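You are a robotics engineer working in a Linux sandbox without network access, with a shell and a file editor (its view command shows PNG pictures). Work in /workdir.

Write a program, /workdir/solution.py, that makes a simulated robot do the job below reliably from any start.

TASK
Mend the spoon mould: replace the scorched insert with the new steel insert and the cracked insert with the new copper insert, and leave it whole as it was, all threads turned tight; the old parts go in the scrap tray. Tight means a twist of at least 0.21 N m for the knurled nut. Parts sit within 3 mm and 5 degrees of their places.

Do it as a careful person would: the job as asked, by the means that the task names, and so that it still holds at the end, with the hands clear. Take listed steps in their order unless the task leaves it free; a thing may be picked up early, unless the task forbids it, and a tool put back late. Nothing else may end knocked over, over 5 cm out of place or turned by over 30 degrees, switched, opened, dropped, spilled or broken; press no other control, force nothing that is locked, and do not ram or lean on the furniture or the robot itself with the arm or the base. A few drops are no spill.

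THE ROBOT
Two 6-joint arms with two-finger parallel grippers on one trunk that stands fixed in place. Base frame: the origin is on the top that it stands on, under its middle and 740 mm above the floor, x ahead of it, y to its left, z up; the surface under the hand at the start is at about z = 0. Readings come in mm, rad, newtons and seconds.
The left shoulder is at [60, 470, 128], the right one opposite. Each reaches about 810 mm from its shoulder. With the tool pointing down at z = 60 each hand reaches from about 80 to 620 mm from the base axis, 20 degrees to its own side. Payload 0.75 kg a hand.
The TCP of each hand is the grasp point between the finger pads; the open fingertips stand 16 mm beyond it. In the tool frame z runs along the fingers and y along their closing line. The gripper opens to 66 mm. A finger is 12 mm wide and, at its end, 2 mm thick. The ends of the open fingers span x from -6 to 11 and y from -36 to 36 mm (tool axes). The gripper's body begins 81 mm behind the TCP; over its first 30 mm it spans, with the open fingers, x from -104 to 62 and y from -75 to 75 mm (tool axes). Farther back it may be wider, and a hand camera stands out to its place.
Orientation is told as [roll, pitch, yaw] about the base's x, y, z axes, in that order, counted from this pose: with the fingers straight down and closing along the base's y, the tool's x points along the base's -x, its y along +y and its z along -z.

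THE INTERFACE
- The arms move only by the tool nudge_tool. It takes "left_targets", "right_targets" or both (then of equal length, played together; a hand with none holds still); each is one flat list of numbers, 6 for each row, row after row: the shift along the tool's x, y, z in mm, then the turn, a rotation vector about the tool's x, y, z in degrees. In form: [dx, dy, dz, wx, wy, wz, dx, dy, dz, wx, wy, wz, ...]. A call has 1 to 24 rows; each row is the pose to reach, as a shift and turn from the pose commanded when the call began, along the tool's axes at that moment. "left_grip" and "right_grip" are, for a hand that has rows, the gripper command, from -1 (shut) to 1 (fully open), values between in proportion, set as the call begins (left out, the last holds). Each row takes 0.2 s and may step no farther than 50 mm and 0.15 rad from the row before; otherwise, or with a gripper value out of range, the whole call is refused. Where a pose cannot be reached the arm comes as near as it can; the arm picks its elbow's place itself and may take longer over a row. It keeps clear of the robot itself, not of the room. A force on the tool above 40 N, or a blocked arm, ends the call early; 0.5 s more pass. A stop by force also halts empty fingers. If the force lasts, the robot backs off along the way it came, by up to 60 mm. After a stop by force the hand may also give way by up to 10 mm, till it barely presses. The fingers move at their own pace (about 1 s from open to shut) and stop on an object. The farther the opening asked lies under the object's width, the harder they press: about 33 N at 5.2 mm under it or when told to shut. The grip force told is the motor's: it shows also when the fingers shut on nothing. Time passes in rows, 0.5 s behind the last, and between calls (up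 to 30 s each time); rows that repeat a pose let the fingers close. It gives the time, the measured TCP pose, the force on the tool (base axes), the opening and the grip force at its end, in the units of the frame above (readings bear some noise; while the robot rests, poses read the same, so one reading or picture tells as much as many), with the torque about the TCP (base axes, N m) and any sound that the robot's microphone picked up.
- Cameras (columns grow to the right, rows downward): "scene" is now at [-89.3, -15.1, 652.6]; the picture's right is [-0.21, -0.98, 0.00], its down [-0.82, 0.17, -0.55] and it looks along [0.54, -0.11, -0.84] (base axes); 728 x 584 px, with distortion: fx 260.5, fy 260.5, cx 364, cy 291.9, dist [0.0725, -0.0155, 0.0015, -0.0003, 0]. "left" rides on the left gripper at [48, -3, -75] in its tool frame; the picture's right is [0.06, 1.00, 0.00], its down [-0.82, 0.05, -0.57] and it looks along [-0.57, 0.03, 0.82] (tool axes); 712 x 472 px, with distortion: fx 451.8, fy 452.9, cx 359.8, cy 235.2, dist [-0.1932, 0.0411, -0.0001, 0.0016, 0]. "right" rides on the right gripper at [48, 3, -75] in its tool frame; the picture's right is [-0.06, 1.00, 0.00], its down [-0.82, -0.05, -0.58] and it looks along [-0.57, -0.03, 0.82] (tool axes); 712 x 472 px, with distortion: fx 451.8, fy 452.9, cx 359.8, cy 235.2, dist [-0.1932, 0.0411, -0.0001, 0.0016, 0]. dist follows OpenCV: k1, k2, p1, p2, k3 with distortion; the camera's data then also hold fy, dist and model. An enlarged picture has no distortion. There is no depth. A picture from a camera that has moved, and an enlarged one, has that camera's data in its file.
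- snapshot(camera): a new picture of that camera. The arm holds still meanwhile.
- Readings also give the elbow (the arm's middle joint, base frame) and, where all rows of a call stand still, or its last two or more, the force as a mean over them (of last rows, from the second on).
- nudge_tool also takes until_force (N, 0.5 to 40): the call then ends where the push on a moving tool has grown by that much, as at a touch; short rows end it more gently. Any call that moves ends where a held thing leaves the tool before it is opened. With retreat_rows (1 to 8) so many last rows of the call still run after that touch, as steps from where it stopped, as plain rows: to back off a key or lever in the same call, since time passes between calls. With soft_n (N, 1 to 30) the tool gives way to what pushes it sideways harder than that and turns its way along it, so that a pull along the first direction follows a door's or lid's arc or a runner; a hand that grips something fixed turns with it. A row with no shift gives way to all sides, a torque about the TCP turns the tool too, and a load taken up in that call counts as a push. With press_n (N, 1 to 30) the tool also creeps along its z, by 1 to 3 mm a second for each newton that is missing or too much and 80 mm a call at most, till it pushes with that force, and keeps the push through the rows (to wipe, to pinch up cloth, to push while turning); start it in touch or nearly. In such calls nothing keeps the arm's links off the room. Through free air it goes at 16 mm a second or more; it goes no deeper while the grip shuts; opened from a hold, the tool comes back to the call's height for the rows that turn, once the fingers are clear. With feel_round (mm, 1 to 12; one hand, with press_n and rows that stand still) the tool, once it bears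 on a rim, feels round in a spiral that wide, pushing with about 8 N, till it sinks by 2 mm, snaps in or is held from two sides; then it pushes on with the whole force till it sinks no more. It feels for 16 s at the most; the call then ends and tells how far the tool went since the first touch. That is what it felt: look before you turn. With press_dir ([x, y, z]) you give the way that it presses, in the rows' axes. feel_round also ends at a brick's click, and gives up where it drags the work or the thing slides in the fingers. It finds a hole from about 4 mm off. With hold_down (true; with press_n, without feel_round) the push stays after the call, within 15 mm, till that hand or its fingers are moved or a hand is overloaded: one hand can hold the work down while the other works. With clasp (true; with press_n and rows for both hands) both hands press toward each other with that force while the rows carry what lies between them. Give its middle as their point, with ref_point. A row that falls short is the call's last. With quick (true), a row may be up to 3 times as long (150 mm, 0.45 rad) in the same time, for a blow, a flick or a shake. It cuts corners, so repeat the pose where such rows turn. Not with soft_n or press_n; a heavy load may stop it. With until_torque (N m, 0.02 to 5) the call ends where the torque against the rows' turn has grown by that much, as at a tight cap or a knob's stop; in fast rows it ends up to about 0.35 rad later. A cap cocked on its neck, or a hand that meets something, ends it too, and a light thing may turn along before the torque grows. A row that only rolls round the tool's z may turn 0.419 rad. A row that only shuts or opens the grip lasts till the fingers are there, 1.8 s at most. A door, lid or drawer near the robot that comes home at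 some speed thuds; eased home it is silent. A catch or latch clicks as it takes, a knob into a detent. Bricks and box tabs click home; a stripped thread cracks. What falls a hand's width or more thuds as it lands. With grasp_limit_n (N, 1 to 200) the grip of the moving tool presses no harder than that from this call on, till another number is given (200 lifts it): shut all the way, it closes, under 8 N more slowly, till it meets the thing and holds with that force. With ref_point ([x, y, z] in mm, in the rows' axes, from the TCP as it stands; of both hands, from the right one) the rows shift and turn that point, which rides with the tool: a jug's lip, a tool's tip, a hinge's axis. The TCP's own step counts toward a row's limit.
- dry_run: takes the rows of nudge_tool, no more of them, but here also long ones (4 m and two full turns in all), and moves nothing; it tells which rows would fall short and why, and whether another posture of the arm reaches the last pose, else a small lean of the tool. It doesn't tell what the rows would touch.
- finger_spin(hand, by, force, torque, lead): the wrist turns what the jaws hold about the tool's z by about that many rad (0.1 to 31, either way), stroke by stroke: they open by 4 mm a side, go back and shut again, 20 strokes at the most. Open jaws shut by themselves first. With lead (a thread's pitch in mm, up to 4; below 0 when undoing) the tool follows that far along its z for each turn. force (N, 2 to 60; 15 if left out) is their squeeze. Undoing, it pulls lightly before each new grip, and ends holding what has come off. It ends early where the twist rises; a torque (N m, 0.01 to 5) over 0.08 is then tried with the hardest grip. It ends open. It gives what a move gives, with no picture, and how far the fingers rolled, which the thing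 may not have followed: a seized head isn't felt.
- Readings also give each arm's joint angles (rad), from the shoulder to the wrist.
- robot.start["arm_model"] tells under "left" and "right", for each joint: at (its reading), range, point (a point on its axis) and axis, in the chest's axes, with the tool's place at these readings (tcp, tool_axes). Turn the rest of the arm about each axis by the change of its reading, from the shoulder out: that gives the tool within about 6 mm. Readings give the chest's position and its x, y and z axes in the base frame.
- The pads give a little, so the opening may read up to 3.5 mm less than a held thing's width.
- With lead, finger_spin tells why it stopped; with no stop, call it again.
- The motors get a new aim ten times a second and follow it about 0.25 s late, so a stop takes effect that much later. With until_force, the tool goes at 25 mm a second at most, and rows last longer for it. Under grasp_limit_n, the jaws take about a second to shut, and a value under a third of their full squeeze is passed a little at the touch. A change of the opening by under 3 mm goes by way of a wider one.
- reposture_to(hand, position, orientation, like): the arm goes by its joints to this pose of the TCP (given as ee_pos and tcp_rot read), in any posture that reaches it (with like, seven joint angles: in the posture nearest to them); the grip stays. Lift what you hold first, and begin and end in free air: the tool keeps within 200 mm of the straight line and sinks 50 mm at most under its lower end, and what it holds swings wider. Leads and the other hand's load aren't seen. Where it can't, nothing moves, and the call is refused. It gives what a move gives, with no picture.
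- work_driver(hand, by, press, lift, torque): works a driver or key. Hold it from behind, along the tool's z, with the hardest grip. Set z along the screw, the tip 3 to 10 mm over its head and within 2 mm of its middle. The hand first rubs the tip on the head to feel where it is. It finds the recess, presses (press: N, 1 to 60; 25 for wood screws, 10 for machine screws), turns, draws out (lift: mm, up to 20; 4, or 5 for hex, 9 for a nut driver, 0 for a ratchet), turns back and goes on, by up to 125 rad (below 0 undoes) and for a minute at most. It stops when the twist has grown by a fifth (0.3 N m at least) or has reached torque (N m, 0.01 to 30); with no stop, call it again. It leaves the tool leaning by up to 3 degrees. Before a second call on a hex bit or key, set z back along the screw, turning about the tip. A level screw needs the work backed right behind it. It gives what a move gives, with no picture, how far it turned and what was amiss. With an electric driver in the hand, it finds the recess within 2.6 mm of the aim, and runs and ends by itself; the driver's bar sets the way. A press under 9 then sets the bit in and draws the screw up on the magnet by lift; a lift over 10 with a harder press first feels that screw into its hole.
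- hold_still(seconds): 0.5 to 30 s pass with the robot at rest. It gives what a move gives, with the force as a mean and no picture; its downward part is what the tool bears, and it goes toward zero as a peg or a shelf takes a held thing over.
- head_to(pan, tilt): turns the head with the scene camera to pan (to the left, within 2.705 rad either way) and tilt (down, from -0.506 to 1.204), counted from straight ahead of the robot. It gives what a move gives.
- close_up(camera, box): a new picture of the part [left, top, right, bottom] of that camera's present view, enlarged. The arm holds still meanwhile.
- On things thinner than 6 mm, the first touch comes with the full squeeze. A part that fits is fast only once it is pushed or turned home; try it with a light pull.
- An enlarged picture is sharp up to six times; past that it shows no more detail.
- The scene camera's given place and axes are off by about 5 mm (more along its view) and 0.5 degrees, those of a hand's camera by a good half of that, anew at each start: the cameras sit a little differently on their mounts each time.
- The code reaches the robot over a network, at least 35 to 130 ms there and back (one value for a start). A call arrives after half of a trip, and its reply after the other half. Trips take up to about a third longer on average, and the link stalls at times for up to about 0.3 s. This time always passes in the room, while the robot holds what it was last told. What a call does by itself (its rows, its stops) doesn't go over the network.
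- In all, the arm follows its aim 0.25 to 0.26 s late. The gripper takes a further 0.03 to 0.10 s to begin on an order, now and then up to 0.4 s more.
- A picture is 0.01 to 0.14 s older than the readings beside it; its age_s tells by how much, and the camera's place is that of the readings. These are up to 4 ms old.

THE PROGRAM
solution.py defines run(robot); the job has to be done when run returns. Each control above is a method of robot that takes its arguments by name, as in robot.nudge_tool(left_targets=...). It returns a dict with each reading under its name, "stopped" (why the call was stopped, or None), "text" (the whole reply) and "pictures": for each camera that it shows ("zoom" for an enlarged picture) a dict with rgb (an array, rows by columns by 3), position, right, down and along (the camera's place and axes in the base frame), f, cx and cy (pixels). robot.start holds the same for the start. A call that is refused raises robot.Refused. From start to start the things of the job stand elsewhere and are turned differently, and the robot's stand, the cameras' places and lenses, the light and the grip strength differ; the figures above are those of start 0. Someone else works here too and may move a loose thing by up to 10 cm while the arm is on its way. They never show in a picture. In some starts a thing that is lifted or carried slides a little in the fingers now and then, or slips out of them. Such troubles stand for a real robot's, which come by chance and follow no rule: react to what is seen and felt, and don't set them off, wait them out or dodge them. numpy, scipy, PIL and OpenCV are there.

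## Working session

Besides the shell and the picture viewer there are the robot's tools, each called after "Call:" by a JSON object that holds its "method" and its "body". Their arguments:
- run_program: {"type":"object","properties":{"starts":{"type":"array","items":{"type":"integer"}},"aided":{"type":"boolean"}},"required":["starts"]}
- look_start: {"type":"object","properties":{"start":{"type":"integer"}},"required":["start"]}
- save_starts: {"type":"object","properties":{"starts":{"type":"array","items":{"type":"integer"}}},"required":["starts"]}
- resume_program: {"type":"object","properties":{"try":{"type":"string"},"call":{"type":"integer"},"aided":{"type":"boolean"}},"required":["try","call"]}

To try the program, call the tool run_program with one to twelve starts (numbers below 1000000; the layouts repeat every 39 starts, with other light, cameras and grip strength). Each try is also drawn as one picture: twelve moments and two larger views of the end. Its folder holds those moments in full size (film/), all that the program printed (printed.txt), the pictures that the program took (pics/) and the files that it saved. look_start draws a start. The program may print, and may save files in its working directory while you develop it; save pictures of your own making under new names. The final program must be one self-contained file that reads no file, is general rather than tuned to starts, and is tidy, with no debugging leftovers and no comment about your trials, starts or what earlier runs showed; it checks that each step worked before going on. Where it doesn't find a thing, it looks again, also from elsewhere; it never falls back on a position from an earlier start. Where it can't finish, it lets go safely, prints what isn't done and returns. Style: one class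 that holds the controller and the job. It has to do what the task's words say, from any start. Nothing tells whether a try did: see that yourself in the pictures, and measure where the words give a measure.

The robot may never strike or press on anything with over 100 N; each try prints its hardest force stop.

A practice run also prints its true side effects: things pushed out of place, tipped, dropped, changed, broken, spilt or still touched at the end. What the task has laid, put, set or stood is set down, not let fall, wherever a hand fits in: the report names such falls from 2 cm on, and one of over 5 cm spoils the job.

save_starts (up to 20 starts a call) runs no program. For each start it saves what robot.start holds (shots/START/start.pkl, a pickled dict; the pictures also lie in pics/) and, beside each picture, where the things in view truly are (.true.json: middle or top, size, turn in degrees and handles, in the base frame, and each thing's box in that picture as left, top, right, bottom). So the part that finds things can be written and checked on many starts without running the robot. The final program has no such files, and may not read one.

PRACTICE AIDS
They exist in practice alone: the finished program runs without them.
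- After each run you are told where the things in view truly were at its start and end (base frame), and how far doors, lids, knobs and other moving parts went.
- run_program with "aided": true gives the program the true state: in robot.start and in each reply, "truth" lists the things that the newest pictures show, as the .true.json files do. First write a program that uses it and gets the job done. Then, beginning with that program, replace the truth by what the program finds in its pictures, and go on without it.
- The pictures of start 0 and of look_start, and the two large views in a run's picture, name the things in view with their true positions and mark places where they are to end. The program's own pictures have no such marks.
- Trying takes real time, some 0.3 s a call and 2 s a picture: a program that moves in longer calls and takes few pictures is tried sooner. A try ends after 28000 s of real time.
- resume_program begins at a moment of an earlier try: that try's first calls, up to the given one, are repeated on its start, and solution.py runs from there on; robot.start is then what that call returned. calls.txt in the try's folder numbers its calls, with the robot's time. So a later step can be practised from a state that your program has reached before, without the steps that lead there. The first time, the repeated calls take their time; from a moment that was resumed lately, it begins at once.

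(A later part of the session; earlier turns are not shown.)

```bash
cd /workdir; cat src/d_control.py
```

```text
class MouldMender:
    """The controller of both arms and the job that they do."""

    def __init__(self, robot):
        self.robot, self.readings = robot, robot.start
        self.left, self.right = self.arms = [make_arm(side, robot.start) for side in ("left", "right")]
        for arm in self.arms:
            arm.aim, arm.angles = self.reading(arm), self.joint_angles(arm)
        self.head, self.head_fix = None, IDENTITY
        self.mould = self.board = None
        self.tray = make_part("scrap tray", TRAY, "red")
        self.nuts = [make_part(f"{side} nut", NUT, "black", shift(x, 0, 61) @ turn("z", outward))
                     for side, x, outward in (("left", -102, 180), ("right", 102, 0))]
        self.plate = make_part("sprue plate", PLATE, "blue", shift(z=45))
        self.frame = make_part("retainer frame", FRAME, "grey", shift(z=29))
        self.scorched = make_part("scorched insert", INSERT, "brown", shift(-43, 0, 22))
        self.cracked = make_part("cracked insert", INSERT, "grey", shift(43, 0, 22))
        self.steel = make_part("steel insert", INSERT, "grey")
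        self.copper = make_part("copper insert", INSERT, "copper")
        self.parts = [*self.nuts, self.plate, self.frame, self.scorched, self.cracked, self.steel,
                      self.copper]
        self.relay, self.chance = [], np.random.default_rng(0)

    # ------------------------------------------------------------ where the hands are

    def reading(self, arm):
        rotation = Rotation.from_euler("xyz", self.readings[arm.side + "_tcp_rot"]).as_matrix()
        return pose(self.readings[arm.side + "_ee_pos"], rotation) @ POINTING_DOWN

    def joint_angles(self, arm):
        """The angles that go with the tool's reading, corrected by what the cameras have shown."""
        told = np.array(self.readings[arm.side + "_joint angles"])[JOINTS]
        return solve(arm, self.reading(arm), told) + arm.bias

    def hand(self, arm):
        return hand_at(arm, self.joint_angles(arm))

    def held_at(self, arm):
        return self.hand(arm) @ arm.in_hand

    def opening(self, arm):
        return self.readings[arm.side + "_width"]

    def push(self, arm):
        """How hard the hand presses down; below zero it pulls up."""
        return self.readings[arm.side + "_wrist_force"][2]

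    def correct(self, arm, hand):
        """Shares the error of the hand's pose out among the joints and the arm's stand."""
        for _ in range(3):
            slopes = np.hstack([forward(arm, self.joint_angles(arm))[1], np.eye(6)[:, :3]])
            error = difference(hand, self.hand(arm))
            step = DOUBT * np.linalg.lstsq(slopes * DOUBT, error, rcond=None)[0]
            arm.bias, arm.angles = arm.bias + step[:6], arm.angles + step[:6]
            arm.offset = arm.offset + step[6:]

    # ------------------------------------------------------------ moving

    def send(self, arm, aims, opening=None, **options):
        """Commands the tool through these poses. Returns why it was stopped, if it was."""
        rows = [inverse(arm.aim) @ aim for aim in aims]
        options[arm.side + "_targets"] = [
            float(value) for row in rows for value in (*row[:3, 3], *np.degrees(rotation_vector(row)))]
        if opening is not None:
            options[arm.side + "_grip"] = float(opening / 33 - 1)
        self.readings = self.robot.nudge_tool(**options)
        arm.aim = aims[-1]
        if self.readings["stopped"]:
            arm.aim, arm.angles, arm.anchored = self.reading(arm), self.joint_angles(arm), False
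        return self.readings["stopped"]

    def anchor(self, arm):
        """Sets the commanded pose outright; all rows count from it, and a stop leaves it in doubt."""
        arm.anchored = True
        orientation = Rotation.from_matrix((arm.aim @ POINTING_DOWN)[:3, :3]).as_euler("xyz")
        self.readings = self.robot.reposture_to(
            hand=arm.side, position=arm.aim[:3, 3].tolist(), orientation=orientation.tolist(),
            like=list(self.readings[arm.side + "_joint angles"]))
        arm.angles = self.joint_angles(arm)

    def drive(self, arm, path, free, opening=None):
        """Takes the arm through joint angles, each command leading by the joint's sag and slack.

        Both are learnt from where the arm comes to rest, but only in free air.
        """
        aims, heading = [], np.zeros(6)
        for angles in path:
            moving = np.abs(angles - arm.angles) > STILL
            heading = np.where(moving, np.sign(angles - arm.angles), heading)
            arm.angles = np.where(moving, angles, arm.angles)
            aims.append(forward(arm, arm.angles - arm.bias + arm.sag + arm.slack * heading)[0])
        aims = as_rows(arm.aim, aims)
        for first in range(0, len(aims), 24):
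            stopped = self.send(arm, aims[first:first + 24], opening)
            require(not stopped, f"the {arm.side} arm was {stopped}")
        if free:
            require(self.push(arm) < 18, f"the {arm.side} hand has met something")
            reached = self.joint_angles(arm)
            short = arm.angles - reached
            short -= 0.5 * np.clip(short, -2 * SCATTER, 2 * SCATTER)
            slack = np.clip(arm.slack + 0.35 * short * heading, 0.5 * SLACK, 2 * SLACK)
            arm.sag = np.clip(arm.sag + short - (slack - arm.slack) * heading, -0.07, 0.07)
            arm.slack, arm.angles = slack, reached
            require(np.abs(short).max() < 0.1, f"the {arm.side} arm did not get where it was sent")

    def glide(self, arm, goal, pace=12, free=True):
        self.drive(arm, plan(arm, [goal], pace), free)

    def feel(self, arm, path, lag=5, push=12):
        """Steps through joint angles, up or down. Returns whether it got through.

        It stops where the hand lags that far behind, or has begun to press down that much harder.
        """
        lightest = np.inf
        for angles in path:
            self.drive(arm, [angles], free=False)
            behind = abs(hand_at(arm, angles)[2, 3] - self.hand(arm)[2, 3])
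            if behind > lag or behind > 2 and self.push(arm) > lightest + push:
                return False
            lightest = min(lightest, max(self.push(arm), 0))
        return True

    def lift(self, arm, height):
        """Takes up the held part's weight with the shoulder, then raises it that high.

        A part in its proper grip is levelled on the way. Returns whether it came.
        """
        start, place = self.hand(arm)[2, 3], self.held_at(arm)
        if arm.makeshift:
            goal = shift(z=height - moved(place, arm.held.shape.points)[:, 2].min()) @ self.hand(arm)
        else:
            goal = level(place, height) @ inverse(arm.in_hand)
        while self.hand(arm)[2, 3] < start + 1.5:
            if self.push(arm) < -26 or hand_at(arm, arm.angles)[2, 3] > start + 35:
                return False
            self.drive(arm, [arm.angles + shoulder_step(arm, arm.angles, 3)], free=False)
        reached = self.joint_angles(arm)
        arm.sag, arm.angles = arm.sag + arm.angles - reached, reached
        return self.feel(arm, plan(arm, [goal], 6), lag=14)

    def relax(self, arm):
        """Takes the command back to where the arm is, so that it no longer pushes."""
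        arm.angles = self.joint_angles(arm)
        self.drive(arm, [arm.angles], free=False)

    def settle(self, arm, goal, tolerance=0.55, lever=40):
        """Edges the hand up to a goal in free air, moving as few of the sticky joints as it can.

        The miss is taken just beyond the fingertips; a turn counts as at the end of the lever.
        """
        goal = in_reach(arm, goal) @ shift(z=20)
        weights = np.array([1, 1, 0.3, 35, 35, lever])
        for _ in range(14):
            arm.angles = self.joint_angles(arm)
            place, slopes = forward(arm, arm.angles)
            miss = difference(goal, place @ shift(z=20)) * weights
            if np.linalg.norm(miss) < tolerance:
                break
            slopes[:3] += np.cross(slopes[3:].T, 20 * place[:3, 2]).T
            self.drive(arm, [arm.angles + best_step(slopes * weights[:, None], miss)] * 2, free=True)

    def travel(self, arm, goal, opening=None):
        """Takes the hand up, over everything on the table and down to a goal."""
        if goal is not arm.rest:
            self.rest(self.left if arm is self.right else self.right)
        arm.resting = False
        if not arm.anchored:
            self.anchor(arm)
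        here = self.hand(arm)
        route = [here, goal]
        if np.linalg.norm(difference(goal, here) * [1, 1, 0, 0, 0, 150]) > 25:
            points = np.vstack([hand_outline(66), (0, 0, 27),
                                *([moved(arm.in_hand, arm.held.shape.points)] if arm.held else [])])
            height = CLEAR_HEIGHT - min((points @ end[2, :3]).min() for end in route)
            ends = [shift(z=max(0, height - end[2, 3])) @ end for end in route]
            route[1:1] = [ends[0], off_mast(ends[0]), off_mast(ends[1]), ends[1]]
        goals = [after for before, after in zip(route, route[1:]) if np.abs(after - before).max() > 1e-6]
        self.drive(arm, plan(arm, goals, 30), True, opening)

    def rest(self, *arms):
        """Takes arms out of the way of each other and of the head's camera."""
        for arm in arms:
            if not arm.resting:
                self.travel(arm, arm.rest)
                arm.resting = True

    # ------------------------------------------------------------ taking pictures

    def calibrate(self, arm):
        """Finds how the hand camera sits on its mount from where it sees the open fingers."""
        view = find_edges(make_view(self.robot.snapshot(camera=arm.side)["pictures"][arm.side]))
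        view.pose = arm.mount
        motion, score = fit(view, [(FINGERS, IDENTITY)], arm.mount, (2, 2, 2, 0.3, 0.3, 0.3))
        if score > 0.7:
            arm.mount = inverse(motion) @ arm.mount
        return score > 0.7

    def glance(self, arm):
        view = make_view(self.robot.snapshot(camera=arm.side)["pictures"][arm.side])
        view.pose = self.hand(arm) @ arm.mount
        mask_fingers(view, arm.mount, self.opening(arm))
        return find_edges(view)

    def scan(self, centre, reach):
        """An enlarged picture, from the head, of what lies within reach of a point."""
        centre = moved(inverse(self.head_fix @ self.head.pose), centre)
        middle = project(self.head, centre)
        half = np.array([1, 0.8]) * reach * self.head.focal / centre[2]
        middle = np.clip(middle, half, [self.head.width, self.head.height] - half)
        box = [int(round(value)) for value in (*(middle - half), *(middle + half))]
        view = make_view(self.robot.close_up(camera="scene", box=box)["pictures"]["zoom"])
        view.pose = self.head_fix @ view.pose
        return find_edges(view)
```

```bash
cd /workdir; sed -n 1,400p src/e_job.py
```

```text
    # ------------------------------------------------------------ seeing where things are

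    def pieces(self, but=None):
        """The shapes of the mould as far as it is put together."""
        return [(BOLSTER, self.mould), *((part.shape, part.place) for part in self.parts
                                         if part.seated and part is not but)]

    def loose(self, but=None):
        held = [arm.held for arm in self.arms]
        return [part for part in self.parts if not part.seated and part.place is not None
                and not any(part is other for other in (but, *held))]

    def things(self, but):
        """The shapes of the mould and of each thing that is known to lie about."""
        return [self.pieces(but), *([(part.shape, part.place)] for part in (self.tray, *self.loose(but))
                                    if part is not but and part.place is not None and not part.lost)]

    def screens(self, part):
        return sum(self.things(part), [])

    def held_pieces(self, arm):
        return [(arm.held.shape, self.held_at(arm))] if arm.held else []

    def place_mould(self, place):
        for part in self.parts:
            if part.seated:
                part.place = place @ (part.seat if self.mould is None else inverse(self.mould) @ part.place)
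        self.mould = place

    def place_part(self, part, place):
        part.place, part.lost = place, False
        if part.seat is not None:
            offset = (inverse(self.mould @ part.seat) @ place)[:3, 3]
            part.seated = np.linalg.norm(offset[:2]) < 5 and offset[2] < part.entry and tilt_of(place) < 15

    def scan_mould(self):
        return self.scan(moved(self.mould, (0, 0, 50)), 175)

    def match_mould(self, view, pivot, spread, screens=(), tries=2000):
        """Moves the view's camera to where the mould is seen from. Returns how well it fits."""
        motion, score = fit(view, self.pieces(), pivot, spread, screens, tries)
        if score > 0.45:
            view.pose = inverse(motion) @ view.pose
        return score

    def sight(self, arm):
        """Corrects the hand's pose from how its camera sees the mould. Returns the view."""
        view, hand = self.glance(arm), self.hand(arm)
        if arm.held:
            require(self.check_grip(arm, view), f"the {arm.held.name} is not seen in the hand")
            if arm.held.long:
                return self.sight_from_head(arm)
        spread, tries = ((2, 2, 2, 1, 1, 1), 2000) if arm.sighted else ((6, 6, 6, 3, 3, 3), 20000)
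        score = self.match_mould(view, pose(hand[:3, 3]), spread, self.held_pieces(arm), tries)
        arm.sighted = score > 0.55
        require(arm.sighted, "the mould is not where it was")
        self.correct(arm, view.pose @ inverse(arm.mount))
        return view

    def sight_from_head(self, arm):
        """The same for a hand whose camera sees little but the long part that it holds."""
        view, hand = self.scan_mould(), self.hand(arm)
        held, gripper = self.held_pieces(arm), [(GRIPPER, hand)]
        score = self.match_mould(view, self.mould, (0.7, 0.7, 0.2, 0.05, 0.05, 0.15), held + gripper)
        require(score > 0.45, "the mould is not where it was")
        motion, score = fit(view, held, held[0][1], (2, 2, 1, 0.1, 0.2, 0.7), gripper)
        require(score > 0.45, f"the {arm.held.name} is not seen over the mould")
        self.correct(arm, motion @ hand)
        return view

    def holds(self, arm):
        return arm.width - 5 < self.opening(arm) < arm.width + 4

    def check_grip(self, arm, view):
        """Finds how the held part lies in the fingers. Returns whether it is seen there."""
        part, hand = arm.held, self.hand(arm)
        require(self.holds(arm), f"the {part.name} has slipped out")
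        place, score = refine(view, part.shape, self.held_at(arm), hand,
                              [(1, 0.7, 1, 0.7, 1.5, 0.7), (4, 1, 4, 1, 8, 1)])
        if score > 0.4:
            arm.in_hand = inverse(hand) @ place
        return score > 0.4

    def observe(self, arm, part, near):
        """Measures a part's pose with the hand's camera, against the mould if it sits in it."""
        if part.seated:
            view, spreads = self.sight(arm), [(1, 1, 0.5, 0.5, 0.5, 0.5), (2, 2, 6, 4, 4, 2)]
            if part.shape is NUT:
                spreads[0] = (0.4, 0.4, 4, 0.3, 0.3, 0)
        elif near:
            view, spreads = self.glance(arm), [(1.5, 1.5, 1.5, 2, 2, 1)]
        else:
            view, spreads = self.glance(arm), [(7, 7, 4, 3, 3, 3), (10, 10, 12, 8, 8, 4)]
        place, score = refine(view, part.shape, part.place, part.place @ middle_of(part), spreads,
                              self.screens(part) + self.held_pieces(arm), 2000 if near else 8000)
        if score < 0.5:
            part.lost, part.seated = True, False
            raise RuntimeError(f"the {part.name} is not where it was")
        part.place = place

    # ------------------------------------------------------------ searching

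    def survey(self):
        """Finds the mould, the board, the tray and the new inserts, and sights both hands."""
        for arm in self.arms:
            self.rest(arm)
            arm.calibrated = arm.calibrated or self.calibrate(arm)
        self.readings = self.robot.head_to(pan=-0.1, tilt=1.0)
        self.head = make_view(self.robot.snapshot(camera="scene")["pictures"]["scene"])
        self.find_mould()
        view = self.scan(*TABLE_VIEWS[0])
        boards = [refine(view, BOARD, guess, guess, [(3, 3, 1, 0.3, 0.3, 1)], self.pieces())
                  for guess in sweep(view, BOARD, BOARD_TOP, 0, "green", 3)]
        require(boards, "the board is not found")
        self.board = level(max(boards, key=score_of)[0], 0)
        for part in (self.tray, self.steel, self.copper):
            self.locate(part)
        for part in self.parts:
            part.arm = self.right
        for nut in self.nuts:
            nut.arm = min(self.arms, key=lambda arm: distance_from(arm, nut.place))
            roll = wrist_roll(nut.arm, self.mould @ nut.seat @ nut.grip)[1]
            nut.seat = nut.seat @ turn("z", np.degrees(np.clip(roll, -2.6, 2.6) - roll))
            nut.place = self.mould @ nut.seat
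        for arm, nut in zip(self.arms, self.nuts):
            self.travel(arm, self.mould @ shift(*nut.seat[:3, 3] * [1.3, 0, 2.3])
                        @ turn("z", yaw_of(nut.seat)) @ FROM_ABOVE)
            self.sight(arm)

    def views(self, near=None):
        """Pictures to search, each with whether it is the head's; the hands look last."""
        self.rest(*self.arms)
        for centre, reach in ([] if near is None else [((*near[:2, 3], 20), 200)]) + TABLE_VIEWS:
            yield self.scan(centre, reach), True
        for arm, side in ((self.right, -1), (self.left, 1)):
            for x, y, yaw in ((380, 200, 0), (200, 260, 90), (380, 60, 0), (260, 40, 90)):
                if not arm.held:
                    self.travel(arm, shift(x, side * y, 200) @ turn("z", side * yaw) @ FROM_ABOVE)
                    yield self.glance(arm), False

    def find_mould(self):
        """Finds the mould, and tilts and lifts the head's camera so that it stands on the board."""
        shape, top, floor, colour = ((PLATE, 16, 51, "blue") if self.plate.seated
                                     else (BOLSTER, 21, BOARD_TOP, "grey"))
        known = self.mould
        for view, from_head in self.views(known):
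            guesses = [level(guess @ turn("z", 180 * (guess[1, 0] > 0)), BOARD_TOP)
                       for guess in sweep(view, shape, top, floor, colour, 3)]
            found = [(None, 0)]
            for guess in guesses if known is None else [known, *guesses]:
                self.place_mould(guess)
                motion, score = fit(self.scan_mould() if from_head else view, self.pieces(), guess,
                                    (3, 3, 4, 0.5, 0.5, 1.5), tries=4000)
                found.append((motion @ guess, score))
                if score > 0.68:
                    break
            seen, score = max(found, key=score_of)
            if score > 0.48:
                self.place_mould(level(seen, BOARD_TOP))
                if from_head:
                    self.head_fix = self.mould @ inverse(seen) @ self.head_fix
                for arm in self.arms:
                    arm.sighted = False
                return
            if known is not None:
                self.place_mould(known)
        raise RuntimeError("the mould is not found")

    def recognise(self, view, part, guess):
        """The pose near a guess that best explains the picture, its score, and how much it explains."""
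        spread, twins = (3, 3, 2, 2, 2, 3), [IDENTITY]
        if part.shape is INSERT:
            spread, twins = (3, 3, 2, 5, 5, 3), [IDENTITY, turn("z", 180)]
        if part.lost and part.shape is not TRAY:
            spread = (4, 4, 5, 10, 5, 3) if part.long else (3, 3, 4, 9, 9, 9)
            twins += [shift(z=16) @ FROM_ABOVE] * (part.shape is PLATE)
        found, eye = [], view.pose[:3, 3]
        for twin in twins:
            place, _ = refine(view, part.shape, guess @ twin, guess @ middle_of(part), [spread],
                              self.screens(part), 3000)
            points, steps = visible_edges([(part.shape, place)], eye, self.screens(part))
            in_sight = len(points) / len(visible_edges([(part.shape, place)], eye)[0])
            coloured = colour_share(view, part.colour, part.shape, place)
            score = np.mean(evidence(view, points, steps)) * min(1, in_sight + 0.4) * min(1, 0.2 + 2 * coloured)
            found.append((place, score, (score - 0.45) * len(points)))
        return max(found, key=merit_of)

    def guesses(self, view, part):
        """Rough poses of a part: flat on the table or, if it was lost, in its seat or anyhow."""
        barred = robot_obstacles(self.arms) + leaflet_obstacles(self.board)[1:]
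        found = sweep(view, part.shape, part.size[2], 4, part.colour, 10)
        if part.lost and part.shape is not TRAY:
            found += [] if part.seat is None else [self.mould @ part.seat]
            for guess in sweep_tumbled(view, part.shape, stances_of(part), part.colour, barred, 14):
                found.extend(brought_to_rest(part.shape, guess, view.pose[:3, 3], self.solids(part)))
        return [guess for guess in found if distance_to(guess, robot_obstacles(self.arms)) > 0]

    def search(self, part):
        """Looks for a part among the edges that nothing else explains. Returns whether it is found."""
        for view, from_head in self.views(part.place):
            strange, found = without(view, self.things(part)), []
            for guess in self.guesses(strange, part):
                place, score, _ = result = self.recognise(view, part, guess)
                edges = visible_edges([(part.shape, place)], view.pose[:3, 3], self.screens(part))
                if score > 0.35 and evidence(strange, *edges)[1] > 0.25:
                    found.append(result)
            found = sorted(found, key=merit_of)[-3:]
            if from_head:
                found = [self.recognise(self.scan(place[:3, 3], 160 + 40 * part.long), part, place)
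                         for place, _, _ in found]
            place, score, _ = max(found, key=merit_of, default=(None, 0, 0))
            if score > 0.58:
                if part.shape is not INSERT and part.place is not None and place[:, 0] @ part.place[:, 0] < 0:
                    place = place @ turn("z", 180)
                self.place_part(part, place)
                return True
        return False

    def locate(self, part):
        require(self.search(part), f"the {part.name} is not found")

    def review(self):
        """Makes sure that the loose things still lie where they did, and looks for those that don't."""
        for part in sorted([self.tray, *self.loose()], key=lambda part: not part.lost):
            self.rest(*self.arms)
            if not part.lost:
                view = self.scan(part.place[:3, 3], 160 + 40 * part.long)
                part.lost = score_of(self.recognise(view, part, part.place)) < 0.52
            if part.lost:
                self.search(part)

    def identify_inserts(self):
        """Tells the scorched insert from the cracked one, and which way round each lies."""
        self.rest(*self.arms)
        view = self.scan_mould()
        require(self.match_mould(view, self.mould, (2, 2, 1, 0.2, 0.2, 0.3)) > 0.5,
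                "the mould is not where it was")
        pockets = []
        for part in (self.scorched, self.cracked):
            spins = {spin: fit(view, [(INSERT, part.place @ turn("z", spin))], part.place,
                               (1, 1, 0.3, 0.3, 0.3, 0.5), self.pieces(part))[1] for spin in (0, 180)}
            pockets.append((colour_share(view, "brown", INSERT, part.place),
                            part.seat @ turn("z", max(spins, key=spins.get))))
        pockets.sort(key=lambda pocket: -pocket[0])
        require(pockets[0][0] > pockets[1][0] + 0.2, "neither insert looks scorched")
        for old, new, (_, seat) in zip((self.scorched, self.cracked), (self.steel, self.copper), pockets):
            old.seat, old.place, new.seat = seat, self.mould @ seat, seat
            old.grip = new.grip = turn("z", yaw_of(seat)) @ new.grip

    # ------------------------------------------------------------ making room

    def fixtures(self):
        return [*robot_obstacles(self.arms), *leaflet_obstacles(self.board),
                obstacle(self.mould, (125, 45), 30), obstacle(self.mould, (120, 28), 86),
                obstacle(self.tray.place, (65, 85), 36)]

    def solids(self, but):
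        """The table and all that stands on it, in closer outline."""
        return [*robot_obstacles(self.arms), *leaflet_obstacles(self.board), obstacle(IDENTITY, (900, 900), 0),
                obstacle(self.board, (310, 95), BOARD_TOP),
                *(block for pieces in self.things(but) for piece in pieces for block in solids_of(*piece))]

    def obstacles(self, but=None, reserved=True):
        blocks = self.fixtures()
        for part in self.loose(but):
            blocks += blocks_of(part, part.place)
        for part in self.parts:
            if reserved and part.spot is not None and part is not but:
                blocks += blocks_of(part, part.spot)
        return blocks

    def best_spot(self, part, holds, blocks, near):
        spots, room = free_spots(part, holds, blocks, self.board)
        for best in np.argsort(effort(spots, near) - room):
            if all(can_reach(arm, spots[best] @ grip) for arm, grip in holds):
                return spots[best], room[best]
        return None, 0

    def make_room(self):
        """Reserves spots for handing inserts over, for the plate and for the frame.

        A new insert that leaves too little room for the two is moved.
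        """
        self.plate.spot = self.frame.spot = None
        holds = [(arm, self.steel.grip) for arm in self.arms]
        spot, _ = self.best_spot(self.steel, holds, self.obstacles(), shift(150, 150))
        self.relay = [] if spot is None else blocks_of(self.steel, spot)
        for blocks in (self.obstacles(), self.fixtures()):
            spots = free_spots(self.plate, [(self.right, self.plate.grip)], blocks + self.relay, self.board)
            self.plate.spot, self.frame.spot, room = best_pair(self.plate, *spots, self.mould)
            if room > 14:
                break
        require(room > 0, "there is no room for the plate and the frame")
        reserved = blocks_of(self.plate, self.plate.spot) + blocks_of(self.frame, self.frame.spot)
        for arm in self.arms:
            if arm.held:
                self.park(arm)
        for part in self.loose():
            if clearance(part.place[None], footprint(part), reserved)[0] < 10:
                self.park(self.pick(part))

    # ------------------------------------------------------------ handling parts

    def proper_grasp(self, part):
        """The arm and the grip to take an upright part with from above, its own arm if there is room."""
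        if part.seated:
            return part.arm, part.grip
        spins = np.arange(0, 360, 30 if part.shape is NUT else 180)
        hands = np.array([part.place @ turn("z", spin) @ part.grip for spin in spins])
        free = way_in(hands, part.width, self.solids(part)) > 0.5
        options = []
        for arm in self.arms:
            room = np.minimum(hand_room(arm, hands, part.opening, self.obstacles(part, False)), AMPLE_ROOM)
            direct = (arm is part.arm) & ((spins == 0) | (part.shape is NUT)) & (room > 0)
            worth = room + 100 * direct - 0.5 * np.abs(wrist_roll(arm, hands)[1])
            options += [(worth[index], arm, spins[index]) for index in np.flatnonzero(free)
                        if can_reach(arm, hands[index])]
        if not options or tilt_of(part.place) > 15:
            return None
        _, arm, spin = max(options, key=lambda option: option[0])
        if part.shape is NUT:
            part.place, spin = part.place @ turn("z", spin), 0
        return arm, turn("z", spin) @ part.grip

    def makeshift_grasp(self, part):
        """The arm, grip and width that best serve to get a tumbled or cramped part out and upright."""
        options = []
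        for width, grips in pinches(part):
            grips = grips[(part.place @ grips)[:, 2, 2] < -0.5]
            grips = grips[hand_air(grips, width, solids_of(part.shape, IDENTITY)) > 0.5]
            room = way_in(part.place @ grips, width, self.solids(part))
            grips, room = grips[room > -1.5], room[room > -1.5]
            costs = (righting(part, grips, width)[1] + 0.3 * np.abs((grips @ shift(z=12))[:, 0, 3])
                     + 20 * np.arccos(-(part.place @ grips)[:, 2, 2].clip(-1, 1))
                     + 4 * np.maximum(5 - room, 0) + 30 * np.maximum(1 - room, 0))
            options += [(cost + self.chance.normal(0, 2), grip, width) for cost, grip in zip(costs, grips)]
        for _, grip, width in sorted(options, key=lambda option: option[0]):
            for arm in sorted(self.arms, key=lambda arm: distance_from(arm, part.place)):
                if can_reach(arm, part.place @ grip) and can_reach(arm, part.place @ grip @ LOOKOUT):
                    return arm, grip, width
        return None

    def approach(self, arm, part, grip, opening):
        """Brings the open fingers round a part, looking at it from far and from near."""
        if part.seated and part.shape is NUT:
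            part.place = level(self.mould @ part.seat, part.place[2, 3])
        self.travel(arm, part.place @ grip @ LOOKOUT, opening)
        self.observe(arm, part, near=False)
        self.glide(arm, part.place @ grip @ shift(z=-27))
        self.observe(arm, part, near=True)
        self.settle(arm, part.place @ grip @ shift(z=-22), 1.5)
        self.glide(arm, part.place @ grip, pace=6)
        self.settle(arm, part.place @ grip, 0.8)

    def grasp(self, arm, part, width, opening=0):
        arm.width = width
        self.send(arm, [arm.aim], opening)
        require(self.holds(arm), f"the fingers did not close on the {part.name}")
        arm.angles = self.joint_angles(arm)

    def entry_height(self, part):
        return (self.mould @ part.seat)[2, 3] + part.entry

    def raise_held(self, arm, height):
        """Lifts the held part that high, or lets go of it if it is stuck."""
        part = arm.held
        if not self.lift(arm, height):
            require(self.holds(arm), f"the {part.name} has slipped out")
            self.release(arm)
            raise RuntimeError(f"the {part.name} is stuck")

    def take(self, part, arm, grip, width=None):
        """Grasps a part and lifts it clear of where it lies; with a width, in a makeshift grip."""
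        arm.makeshift, width = width is not None, width or part.width
        self.approach(arm, part, grip, opening_for(width))
        if part.seated and part.shape is NUT:
            self.unscrew(arm, part)
        else:
            self.grasp(arm, part, width)
        arm.held, arm.in_hand, arm.empty_sag = part, inverse(self.hand(arm)) @ part.place, arm.sag
        underside = moved(part.place, footprint(part))[:, 2].max()
        self.raise_held(arm, 18 + (self.entry_height(part) if part.seated else underside))
        part.seated = False
        require(self.holds(arm), f"the {part.name} has slipped out")
        return arm

    def free(self, part):
        """Takes away the nearest of the loose things that keep the fingers from a part."""
        points = moved(part.place, part.shape.points)
        for other in sorted(self.loose(part), key=lambda other: gap(points, outline_of(other)).min()):
            grasp = not other.lost and gap(points, outline_of(other)).min() < 40 and self.proper_grasp(other)
            if grasp:
                return self.park(self.take(other, *grasp))
        raise RuntimeError(f"the fingers can't get at the {part.name}")

    def pick(self, part):
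        """Picks a part up, after setting it upright if need be, and returns the arm that holds it."""
        for _ in range(6):
            for arm in self.arms:
```

```bash
cd /workdir; sed -n 400,720p src/e_job.py
```

```text
            for arm in self.arms:
                if arm.held is part and not arm.makeshift:
                    return arm
                if arm.held:
                    self.park(arm)
            if part.lost:
                self.locate(part)
            grasp = self.proper_grasp(part) or self.makeshift_grasp(part)
            if grasp:
                self.take(part, *grasp)
            else:
                self.free(part)
        raise RuntimeError(f"the {part.name} can't be set upright")

    def fetch(self, part):
        """Gets a part into its own arm the right way round, by way of the table if it must."""
        for _ in range(3):
            arm = self.pick(part)
            seen = self.check_grip(arm, self.glance(arm))
            askew = difference(arm.in_hand @ part.grip, IDENTITY)
            if seen and arm is part.arm and np.linalg.norm(askew[3:]) < 0.2:
                return arm
            self.park(arm)
        raise RuntimeError(f"the {part.name} can't be taken the right way round")

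    def release(self, arm):
        part = arm.held
        self.relax(arm)
        self.place_part(part, self.held_at(arm))
        self.send(arm, [arm.aim], opening=opening_for(arm.width))
        arm.held, arm.sag = None, arm.empty_sag
        arm.angles = self.joint_angles(arm)
        self.glide(arm, self.hand(arm) @ shift(z=-40), pace=8)

    def set_down(self, arm, spot):
        """Puts the held part down on a spot and makes sure that it lies there."""
        part = arm.held
        self.travel(arm, shift(z=25) @ spot @ inverse(arm.in_hand))
        self.check_grip(arm, self.glance(arm))
        self.glide(arm, shift(z=10) @ spot @ inverse(arm.in_hand))
        self.feel(arm, plan(arm, [shift(z=-14) @ spot @ inverse(arm.in_hand)], 3), push=8)
        require(self.held_at(arm)[2, 3] < spot[2, 3] + 8, f"the {part.name} met something where it was to lie")
        self.release(arm)
        if tilt_of(spot) > 10:
            part.lost = True
            self.locate(part)
        else:
            self.observe(arm, part, near=False)

    def park(self, arm):
        """Puts the held part on a free spot, from which its own arm can take it again."""
        part, stance = arm.held, IDENTITY
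        if arm.makeshift:
            self.check_grip(arm, self.glance(arm))
            stance = righting(part, [inverse(arm.in_hand)], arm.width)[0][0]
        holds = [(arm, stance @ inverse(arm.in_hand)), (part.arm, part.grip)]
        near = shift(x=-100) @ self.held_at(arm) if part.spot is None else part.spot
        spot, room = self.best_spot(part, holds, self.obstacles(part) + self.relay, near)
        if room < 14:
            spot, room = self.best_spot(part, holds, self.obstacles(part), near)
        if room < 5:
            spot, room = self.best_spot(part, holds, self.obstacles(part, False), near)
        require(room > 0, f"there is no room for the {part.name}")
        self.set_down(arm, spot @ stance)
        part.spot = None

    def height_over_seat(self, part, place):
        """The highest that the middle of either end of a part is over its seat."""
        ends = np.outer([-1, 1], [part.size[0] / 2, 0, 0])
        return moved(inverse(self.mould @ part.seat) @ place, ends)[:, 2].max()

    def lower(self, arm, path):
        """Lowers the held part by feel. Returns how high it then is over its seat."""
        self.feel(arm, path)
        require(self.check_grip(arm, self.glance(arm)), f"the {arm.held.name} is not seen in the hand")
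        return self.height_over_seat(arm.held, self.held_at(arm))

    def enter(self, arm, part, aside):
        """Lines the held part up over its seat and slips it in. Returns whether it went in.

        A long part is taken a little farther, to make sure that neither end hangs on a stud.
        """
        mouth = self.mould @ part.seat @ shift(*aside, part.entry)
        lever = max(10, part.size[0] / 2)
        self.glide(arm, poised(arm, mouth @ inverse(arm.in_hand), 10))
        self.settle(arm, poised(arm, mouth @ inverse(arm.in_hand), 7), 1.0, lever)
        self.sight(arm)
        self.settle(arm, poised(arm, mouth @ inverse(arm.in_hand), 6), 0.55, lever)
        step = shoulder_step(arm, arm.angles, -3)
        height = self.lower(arm, [arm.angles + count * step for count in range(2, 6)])
        if height > part.entry - 3 or not part.long:
            return height < part.entry - 3
        deeper = level(self.held_at(arm), self.held_at(arm)[2, 3] - 6)
        return self.lower(arm, plan(arm, [deeper @ inverse(arm.in_hand)], 3.5)) < height - 3

    def seat(self, part):
        """Puts a part into its seat in the mould; a nut comes to rest where the thread begins."""
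        if part.long:
            self.find_mould()
        arm = self.fetch(part)
        seat = self.mould @ part.seat
        home = THREAD_LENGTH if part.shape is NUT else 0
        aback = shift(x=-12 * (part.shape is NUT))
        self.travel(arm, seat @ shift(z=part.entry + 22) @ inverse(arm.in_hand) @ aback)
        self.sight(arm)
        for count in range(12):
            aside = 0.7 * (count > 2) * np.array([np.cos(2.4 * count), np.sin(2.4 * count)])
            if self.enter(arm, part, aside):
                height = self.lower(arm, plan(arm, [seat @ shift(z=home - 9) @ inverse(arm.in_hand)], 4))
                if height < min(home + 7, (home + part.entry) / 2):
                    break
            self.relax(arm)
            self.raise_held(arm, self.entry_height(part) + 10)
        else:
            raise RuntimeError(f"the {part.name} does not go into its seat")
        self.release(arm)
        part.seated, part.place = True, seat @ shift(z=home)
        require(self.check_seat(arm, part, home) < 2.7, f"the {part.name} does not sit right")

    def check_seat(self, arm, part, height=0):
        """Backs the hand away from a part. Returns how far it is from being so high over its seat."""
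        self.travel(arm, part.place @ part.grip @ LOOKOUT)
        self.observe(arm, part, near=False)
        miss = difference(self.mould @ part.seat @ shift(z=height), part.place)
        return np.abs(miss * [1, 1, 1, 54, 54, 54]).max()

    # ------------------------------------------------------------ the nuts

    def roll(self, arm, end, rise=0, **options):
        """Turns the wrist alone until it is at the end, counted clockwise from its middle."""
        sense = -np.sign(arm.axes[5, 2])
        start, before = arm.angles[5] * sense, arm.aim
        count = int(abs(end - start) / 0.41) + 1
        aims = [before @ shift(z=-rise * share) @ turn("z", np.degrees((end - start) * share))
                for share in np.arange(1, count + 1) / count]
        stopped = self.send(arm, aims + aims[-1:], **options)
        arm.angles = self.joint_angles(arm)
        if stopped:
            arm.aim = before @ turn("z", np.degrees(arm.angles[5] * sense - start))
        return stopped

    def regrip(self, arm, nut, end, squeeze=4):
        """Lets go of the nut, winds the wrist back to the end and takes hold again."""
        self.send(arm, [arm.aim], opening=nut.width + 11)
        require(not self.roll(arm, end), "the wrist was stopped")
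        place = nut.place @ turn("z", yaw_of(self.hand(arm)) - yaw_of(nut.place))
        self.settle(arm, place @ nut.grip, 1.0, 5)
        self.grasp(arm, nut, nut.width, nut.width - squeeze)

    def stroke(self, arm, nut, sense, **options):
        """Turns a nut by nearly a turn, clockwise for sense 1. Returns why it stopped, if it did."""
        seat = self.mould @ nut.seat
        self.regrip(arm, nut, -sense * ROLL_LIMIT)
        stopped = self.roll(arm, sense * ROLL_LIMIT, -sense * STROKE, **options)
        height = self.height_over_seat(nut, nut.place) - sense * STROKE
        nut.place = seat @ shift(z=np.clip(height, 0, THREAD_LENGTH))
        return stopped

    def screw(self, arm, nut, strokes):
        """Turns a nut down by at most so many strokes. Returns whether it met resistance."""
        return any(self.stroke(arm, nut, 1, until_torque=0.12) for _ in range(strokes))

    def unscrew(self, arm, nut):
        """Turns a nut off its thread, and ends holding it."""
        left = THREAD_LENGTH + 1 - self.height_over_seat(nut, nut.place)
        for _ in range(max(1, int(np.ceil(left / STROKE)))):
            require(not self.stroke(arm, nut, -1), f"the {nut.name} does not turn")
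        nut.place = nut.place @ turn("z", yaw_of(self.hand(arm)) - yaw_of(nut.place))

    def leave_nut(self, arm, nut):
        """Lets go of a nut on its thread. Returns how far it is seen to be from the plate."""
        self.relax(arm)
        self.send(arm, [arm.aim], opening=nut.opening)
        arm.angles = self.joint_angles(arm)
        self.glide(arm, self.hand(arm) @ shift(z=-30), pace=8)
        return self.check_seat(arm, nut)

    def run_down(self, nut):
        """Turns a nut down its thread until it is close over the plate."""
        arm = nut.arm
        if not nut.seated:
            self.seat(nut)
        self.approach(arm, nut, nut.grip, nut.opening)
        height = min(self.height_over_seat(nut, nut.place), THREAD_LENGTH)
        bound = self.screw(arm, nut, int(height / STROKE))
        gone_down = self.leave_nut(arm, nut) < 4.5
        if bound and not gone_down:
            self.seat(nut)
        require(gone_down, f"the {nut.name} has not gone down its thread")

    def tighten(self, nut, twist=TIGHT):
        """Turns a nut until it bears, then on in small steps until the wrist reads that twist."""
        arm = nut.arm
        self.approach(arm, nut, nut.grip, nut.opening)
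        self.screw(arm, nut, 3)
        self.regrip(arm, nut, -2, squeeze=nut.width)
        peak = 0
        for _ in range(70):
            require(not self.send(arm, [arm.aim @ turn("z", 3)]), "the wrist was stopped")
            torque = self.readings[arm.side + "_ft_torque"][2]
            peak = max(peak, torque)
            if peak >= twist or torque < peak - 0.2:
                break
        require(self.leave_nut(arm, nut) < 3.2, f"the {nut.name} does not bear on the plate")
        require(peak > 0.7 * twist, f"the {nut.name} is not tight")

    # ------------------------------------------------------------ the job

    def take_off(self, part):
        if part.seated and part.long:
            self.review()
        self.park(self.pick(part))

    def scrap(self, part):
        """Lays an old insert into its half of the tray."""
        arm = self.pick(part)
        if arm is not part.arm:
            arm = self.fetch(part)
        spot = shift(0, 32 if part is self.scorched else -32, TRAY_FLOOR)
        spot = min((spot, spot @ turn("z", 180)),
                   key=lambda spot: abs(wrist_roll(arm, self.tray.place @ spot @ inverse(arm.in_hand))[1]))
        self.travel(arm, shift(z=100) @ self.tray.place @ spot @ inverse(arm.in_hand))
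        self.observe(arm, self.tray, near=False)
        self.set_down(arm, level(self.tray.place, BOARD_TOP) @ spot)

    def inspect(self):
        """Takes the hands clear and looks the finished work over."""
        self.find_mould()
        self.review()
        for part in (self.scorched, self.cracked):
            if part.lost or gap(moved(part.place, footprint(part)), outline_of(self.tray)).max() > 0:
                self.scrap(part)
        self.rest(*self.arms)

    def steps(self):
        left, right = self.nuts
        return [("finding the things", self.survey), ("making room", self.make_room),
                *((f"taking off the {part.name}", self.take_off, part)
                  for part in (left, right, self.plate, self.frame)),
                ("telling the inserts apart", self.identify_inserts),
                ("scrapping the scorched insert", self.scrap, self.scorched),
                ("fitting the steel insert", self.seat, self.steel),
                ("scrapping the cracked insert", self.scrap, self.cracked),
                *((f"fitting the {part.name}", self.seat, part)
                  for part in (self.copper, self.frame, self.plate, left, right)),
                *((f"running the {nut.name} down", self.run_down, nut) for nut in (left, right)),
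                ("turning the right nut snug", self.tighten, right, SNUG),
                *((f"tightening the {nut.name}", self.tighten, nut) for nut in (left, right)),
                ("the last check", self.inspect)]

    def get_clear(self, arm):
        """Takes a hand up from where a step broke off; it keeps what it still holds."""
        self.relax(arm)
        part = arm.held
        if part and self.holds(arm):
            self.raise_held(arm, max(self.held_at(arm)[2, 3] + 5, CLEAR_HEIGHT - 10))
            part.seated = False
            return
        if part:
            part.place, part.seated, part.lost = self.held_at(arm), False, True
            arm.held, arm.sag = None, arm.empty_sag
        self.send(arm, [arm.aim], opening=np.clip(self.opening(arm) + 12, 43, 66))
        rise = max(CLEAR_HEIGHT + 25 - self.hand(arm)[2, 3], 5)
        self.glide(arm, shift(z=rise) @ self.hand(arm), pace=8, free=False)

    def recover(self):
        """Gets the hands clear and finds everything anew."""
        for arm in self.arms:
            if not arm.resting:
                self.get_clear(arm)
        if self.tray.place is not None:
            self.find_mould()
            self.review()

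    def give_up(self):
        """Puts down what the hands hold and takes them away."""
        for arm in self.arms:
            if not arm.resting:
                self.get_clear(arm)
            if arm.held:
                self.park(arm)
        self.rest(*self.arms)

    def attempt(self, name, step, *arguments):
        """Does a step, over again if something goes wrong. Returns whether it was done."""
        for count in range(ATTEMPTS):
            try:
                if count:
                    self.recover()
                step(*arguments)
                return True
            except (RuntimeError, ValueError, self.robot.Refused) as trouble:
                print(f"While {name}: {trouble}.")
        return False

    def mend(self):
        steps = self.steps()
        while steps and self.attempt(*steps[0]):
            del steps[0]
        if steps:
            self.attempt("letting go", self.give_up)
        print("Not done: " + ", ".join(step[0] for step in steps) if steps else "The mould is mended.")


def run(robot):
    MouldMender(robot).mend()
```

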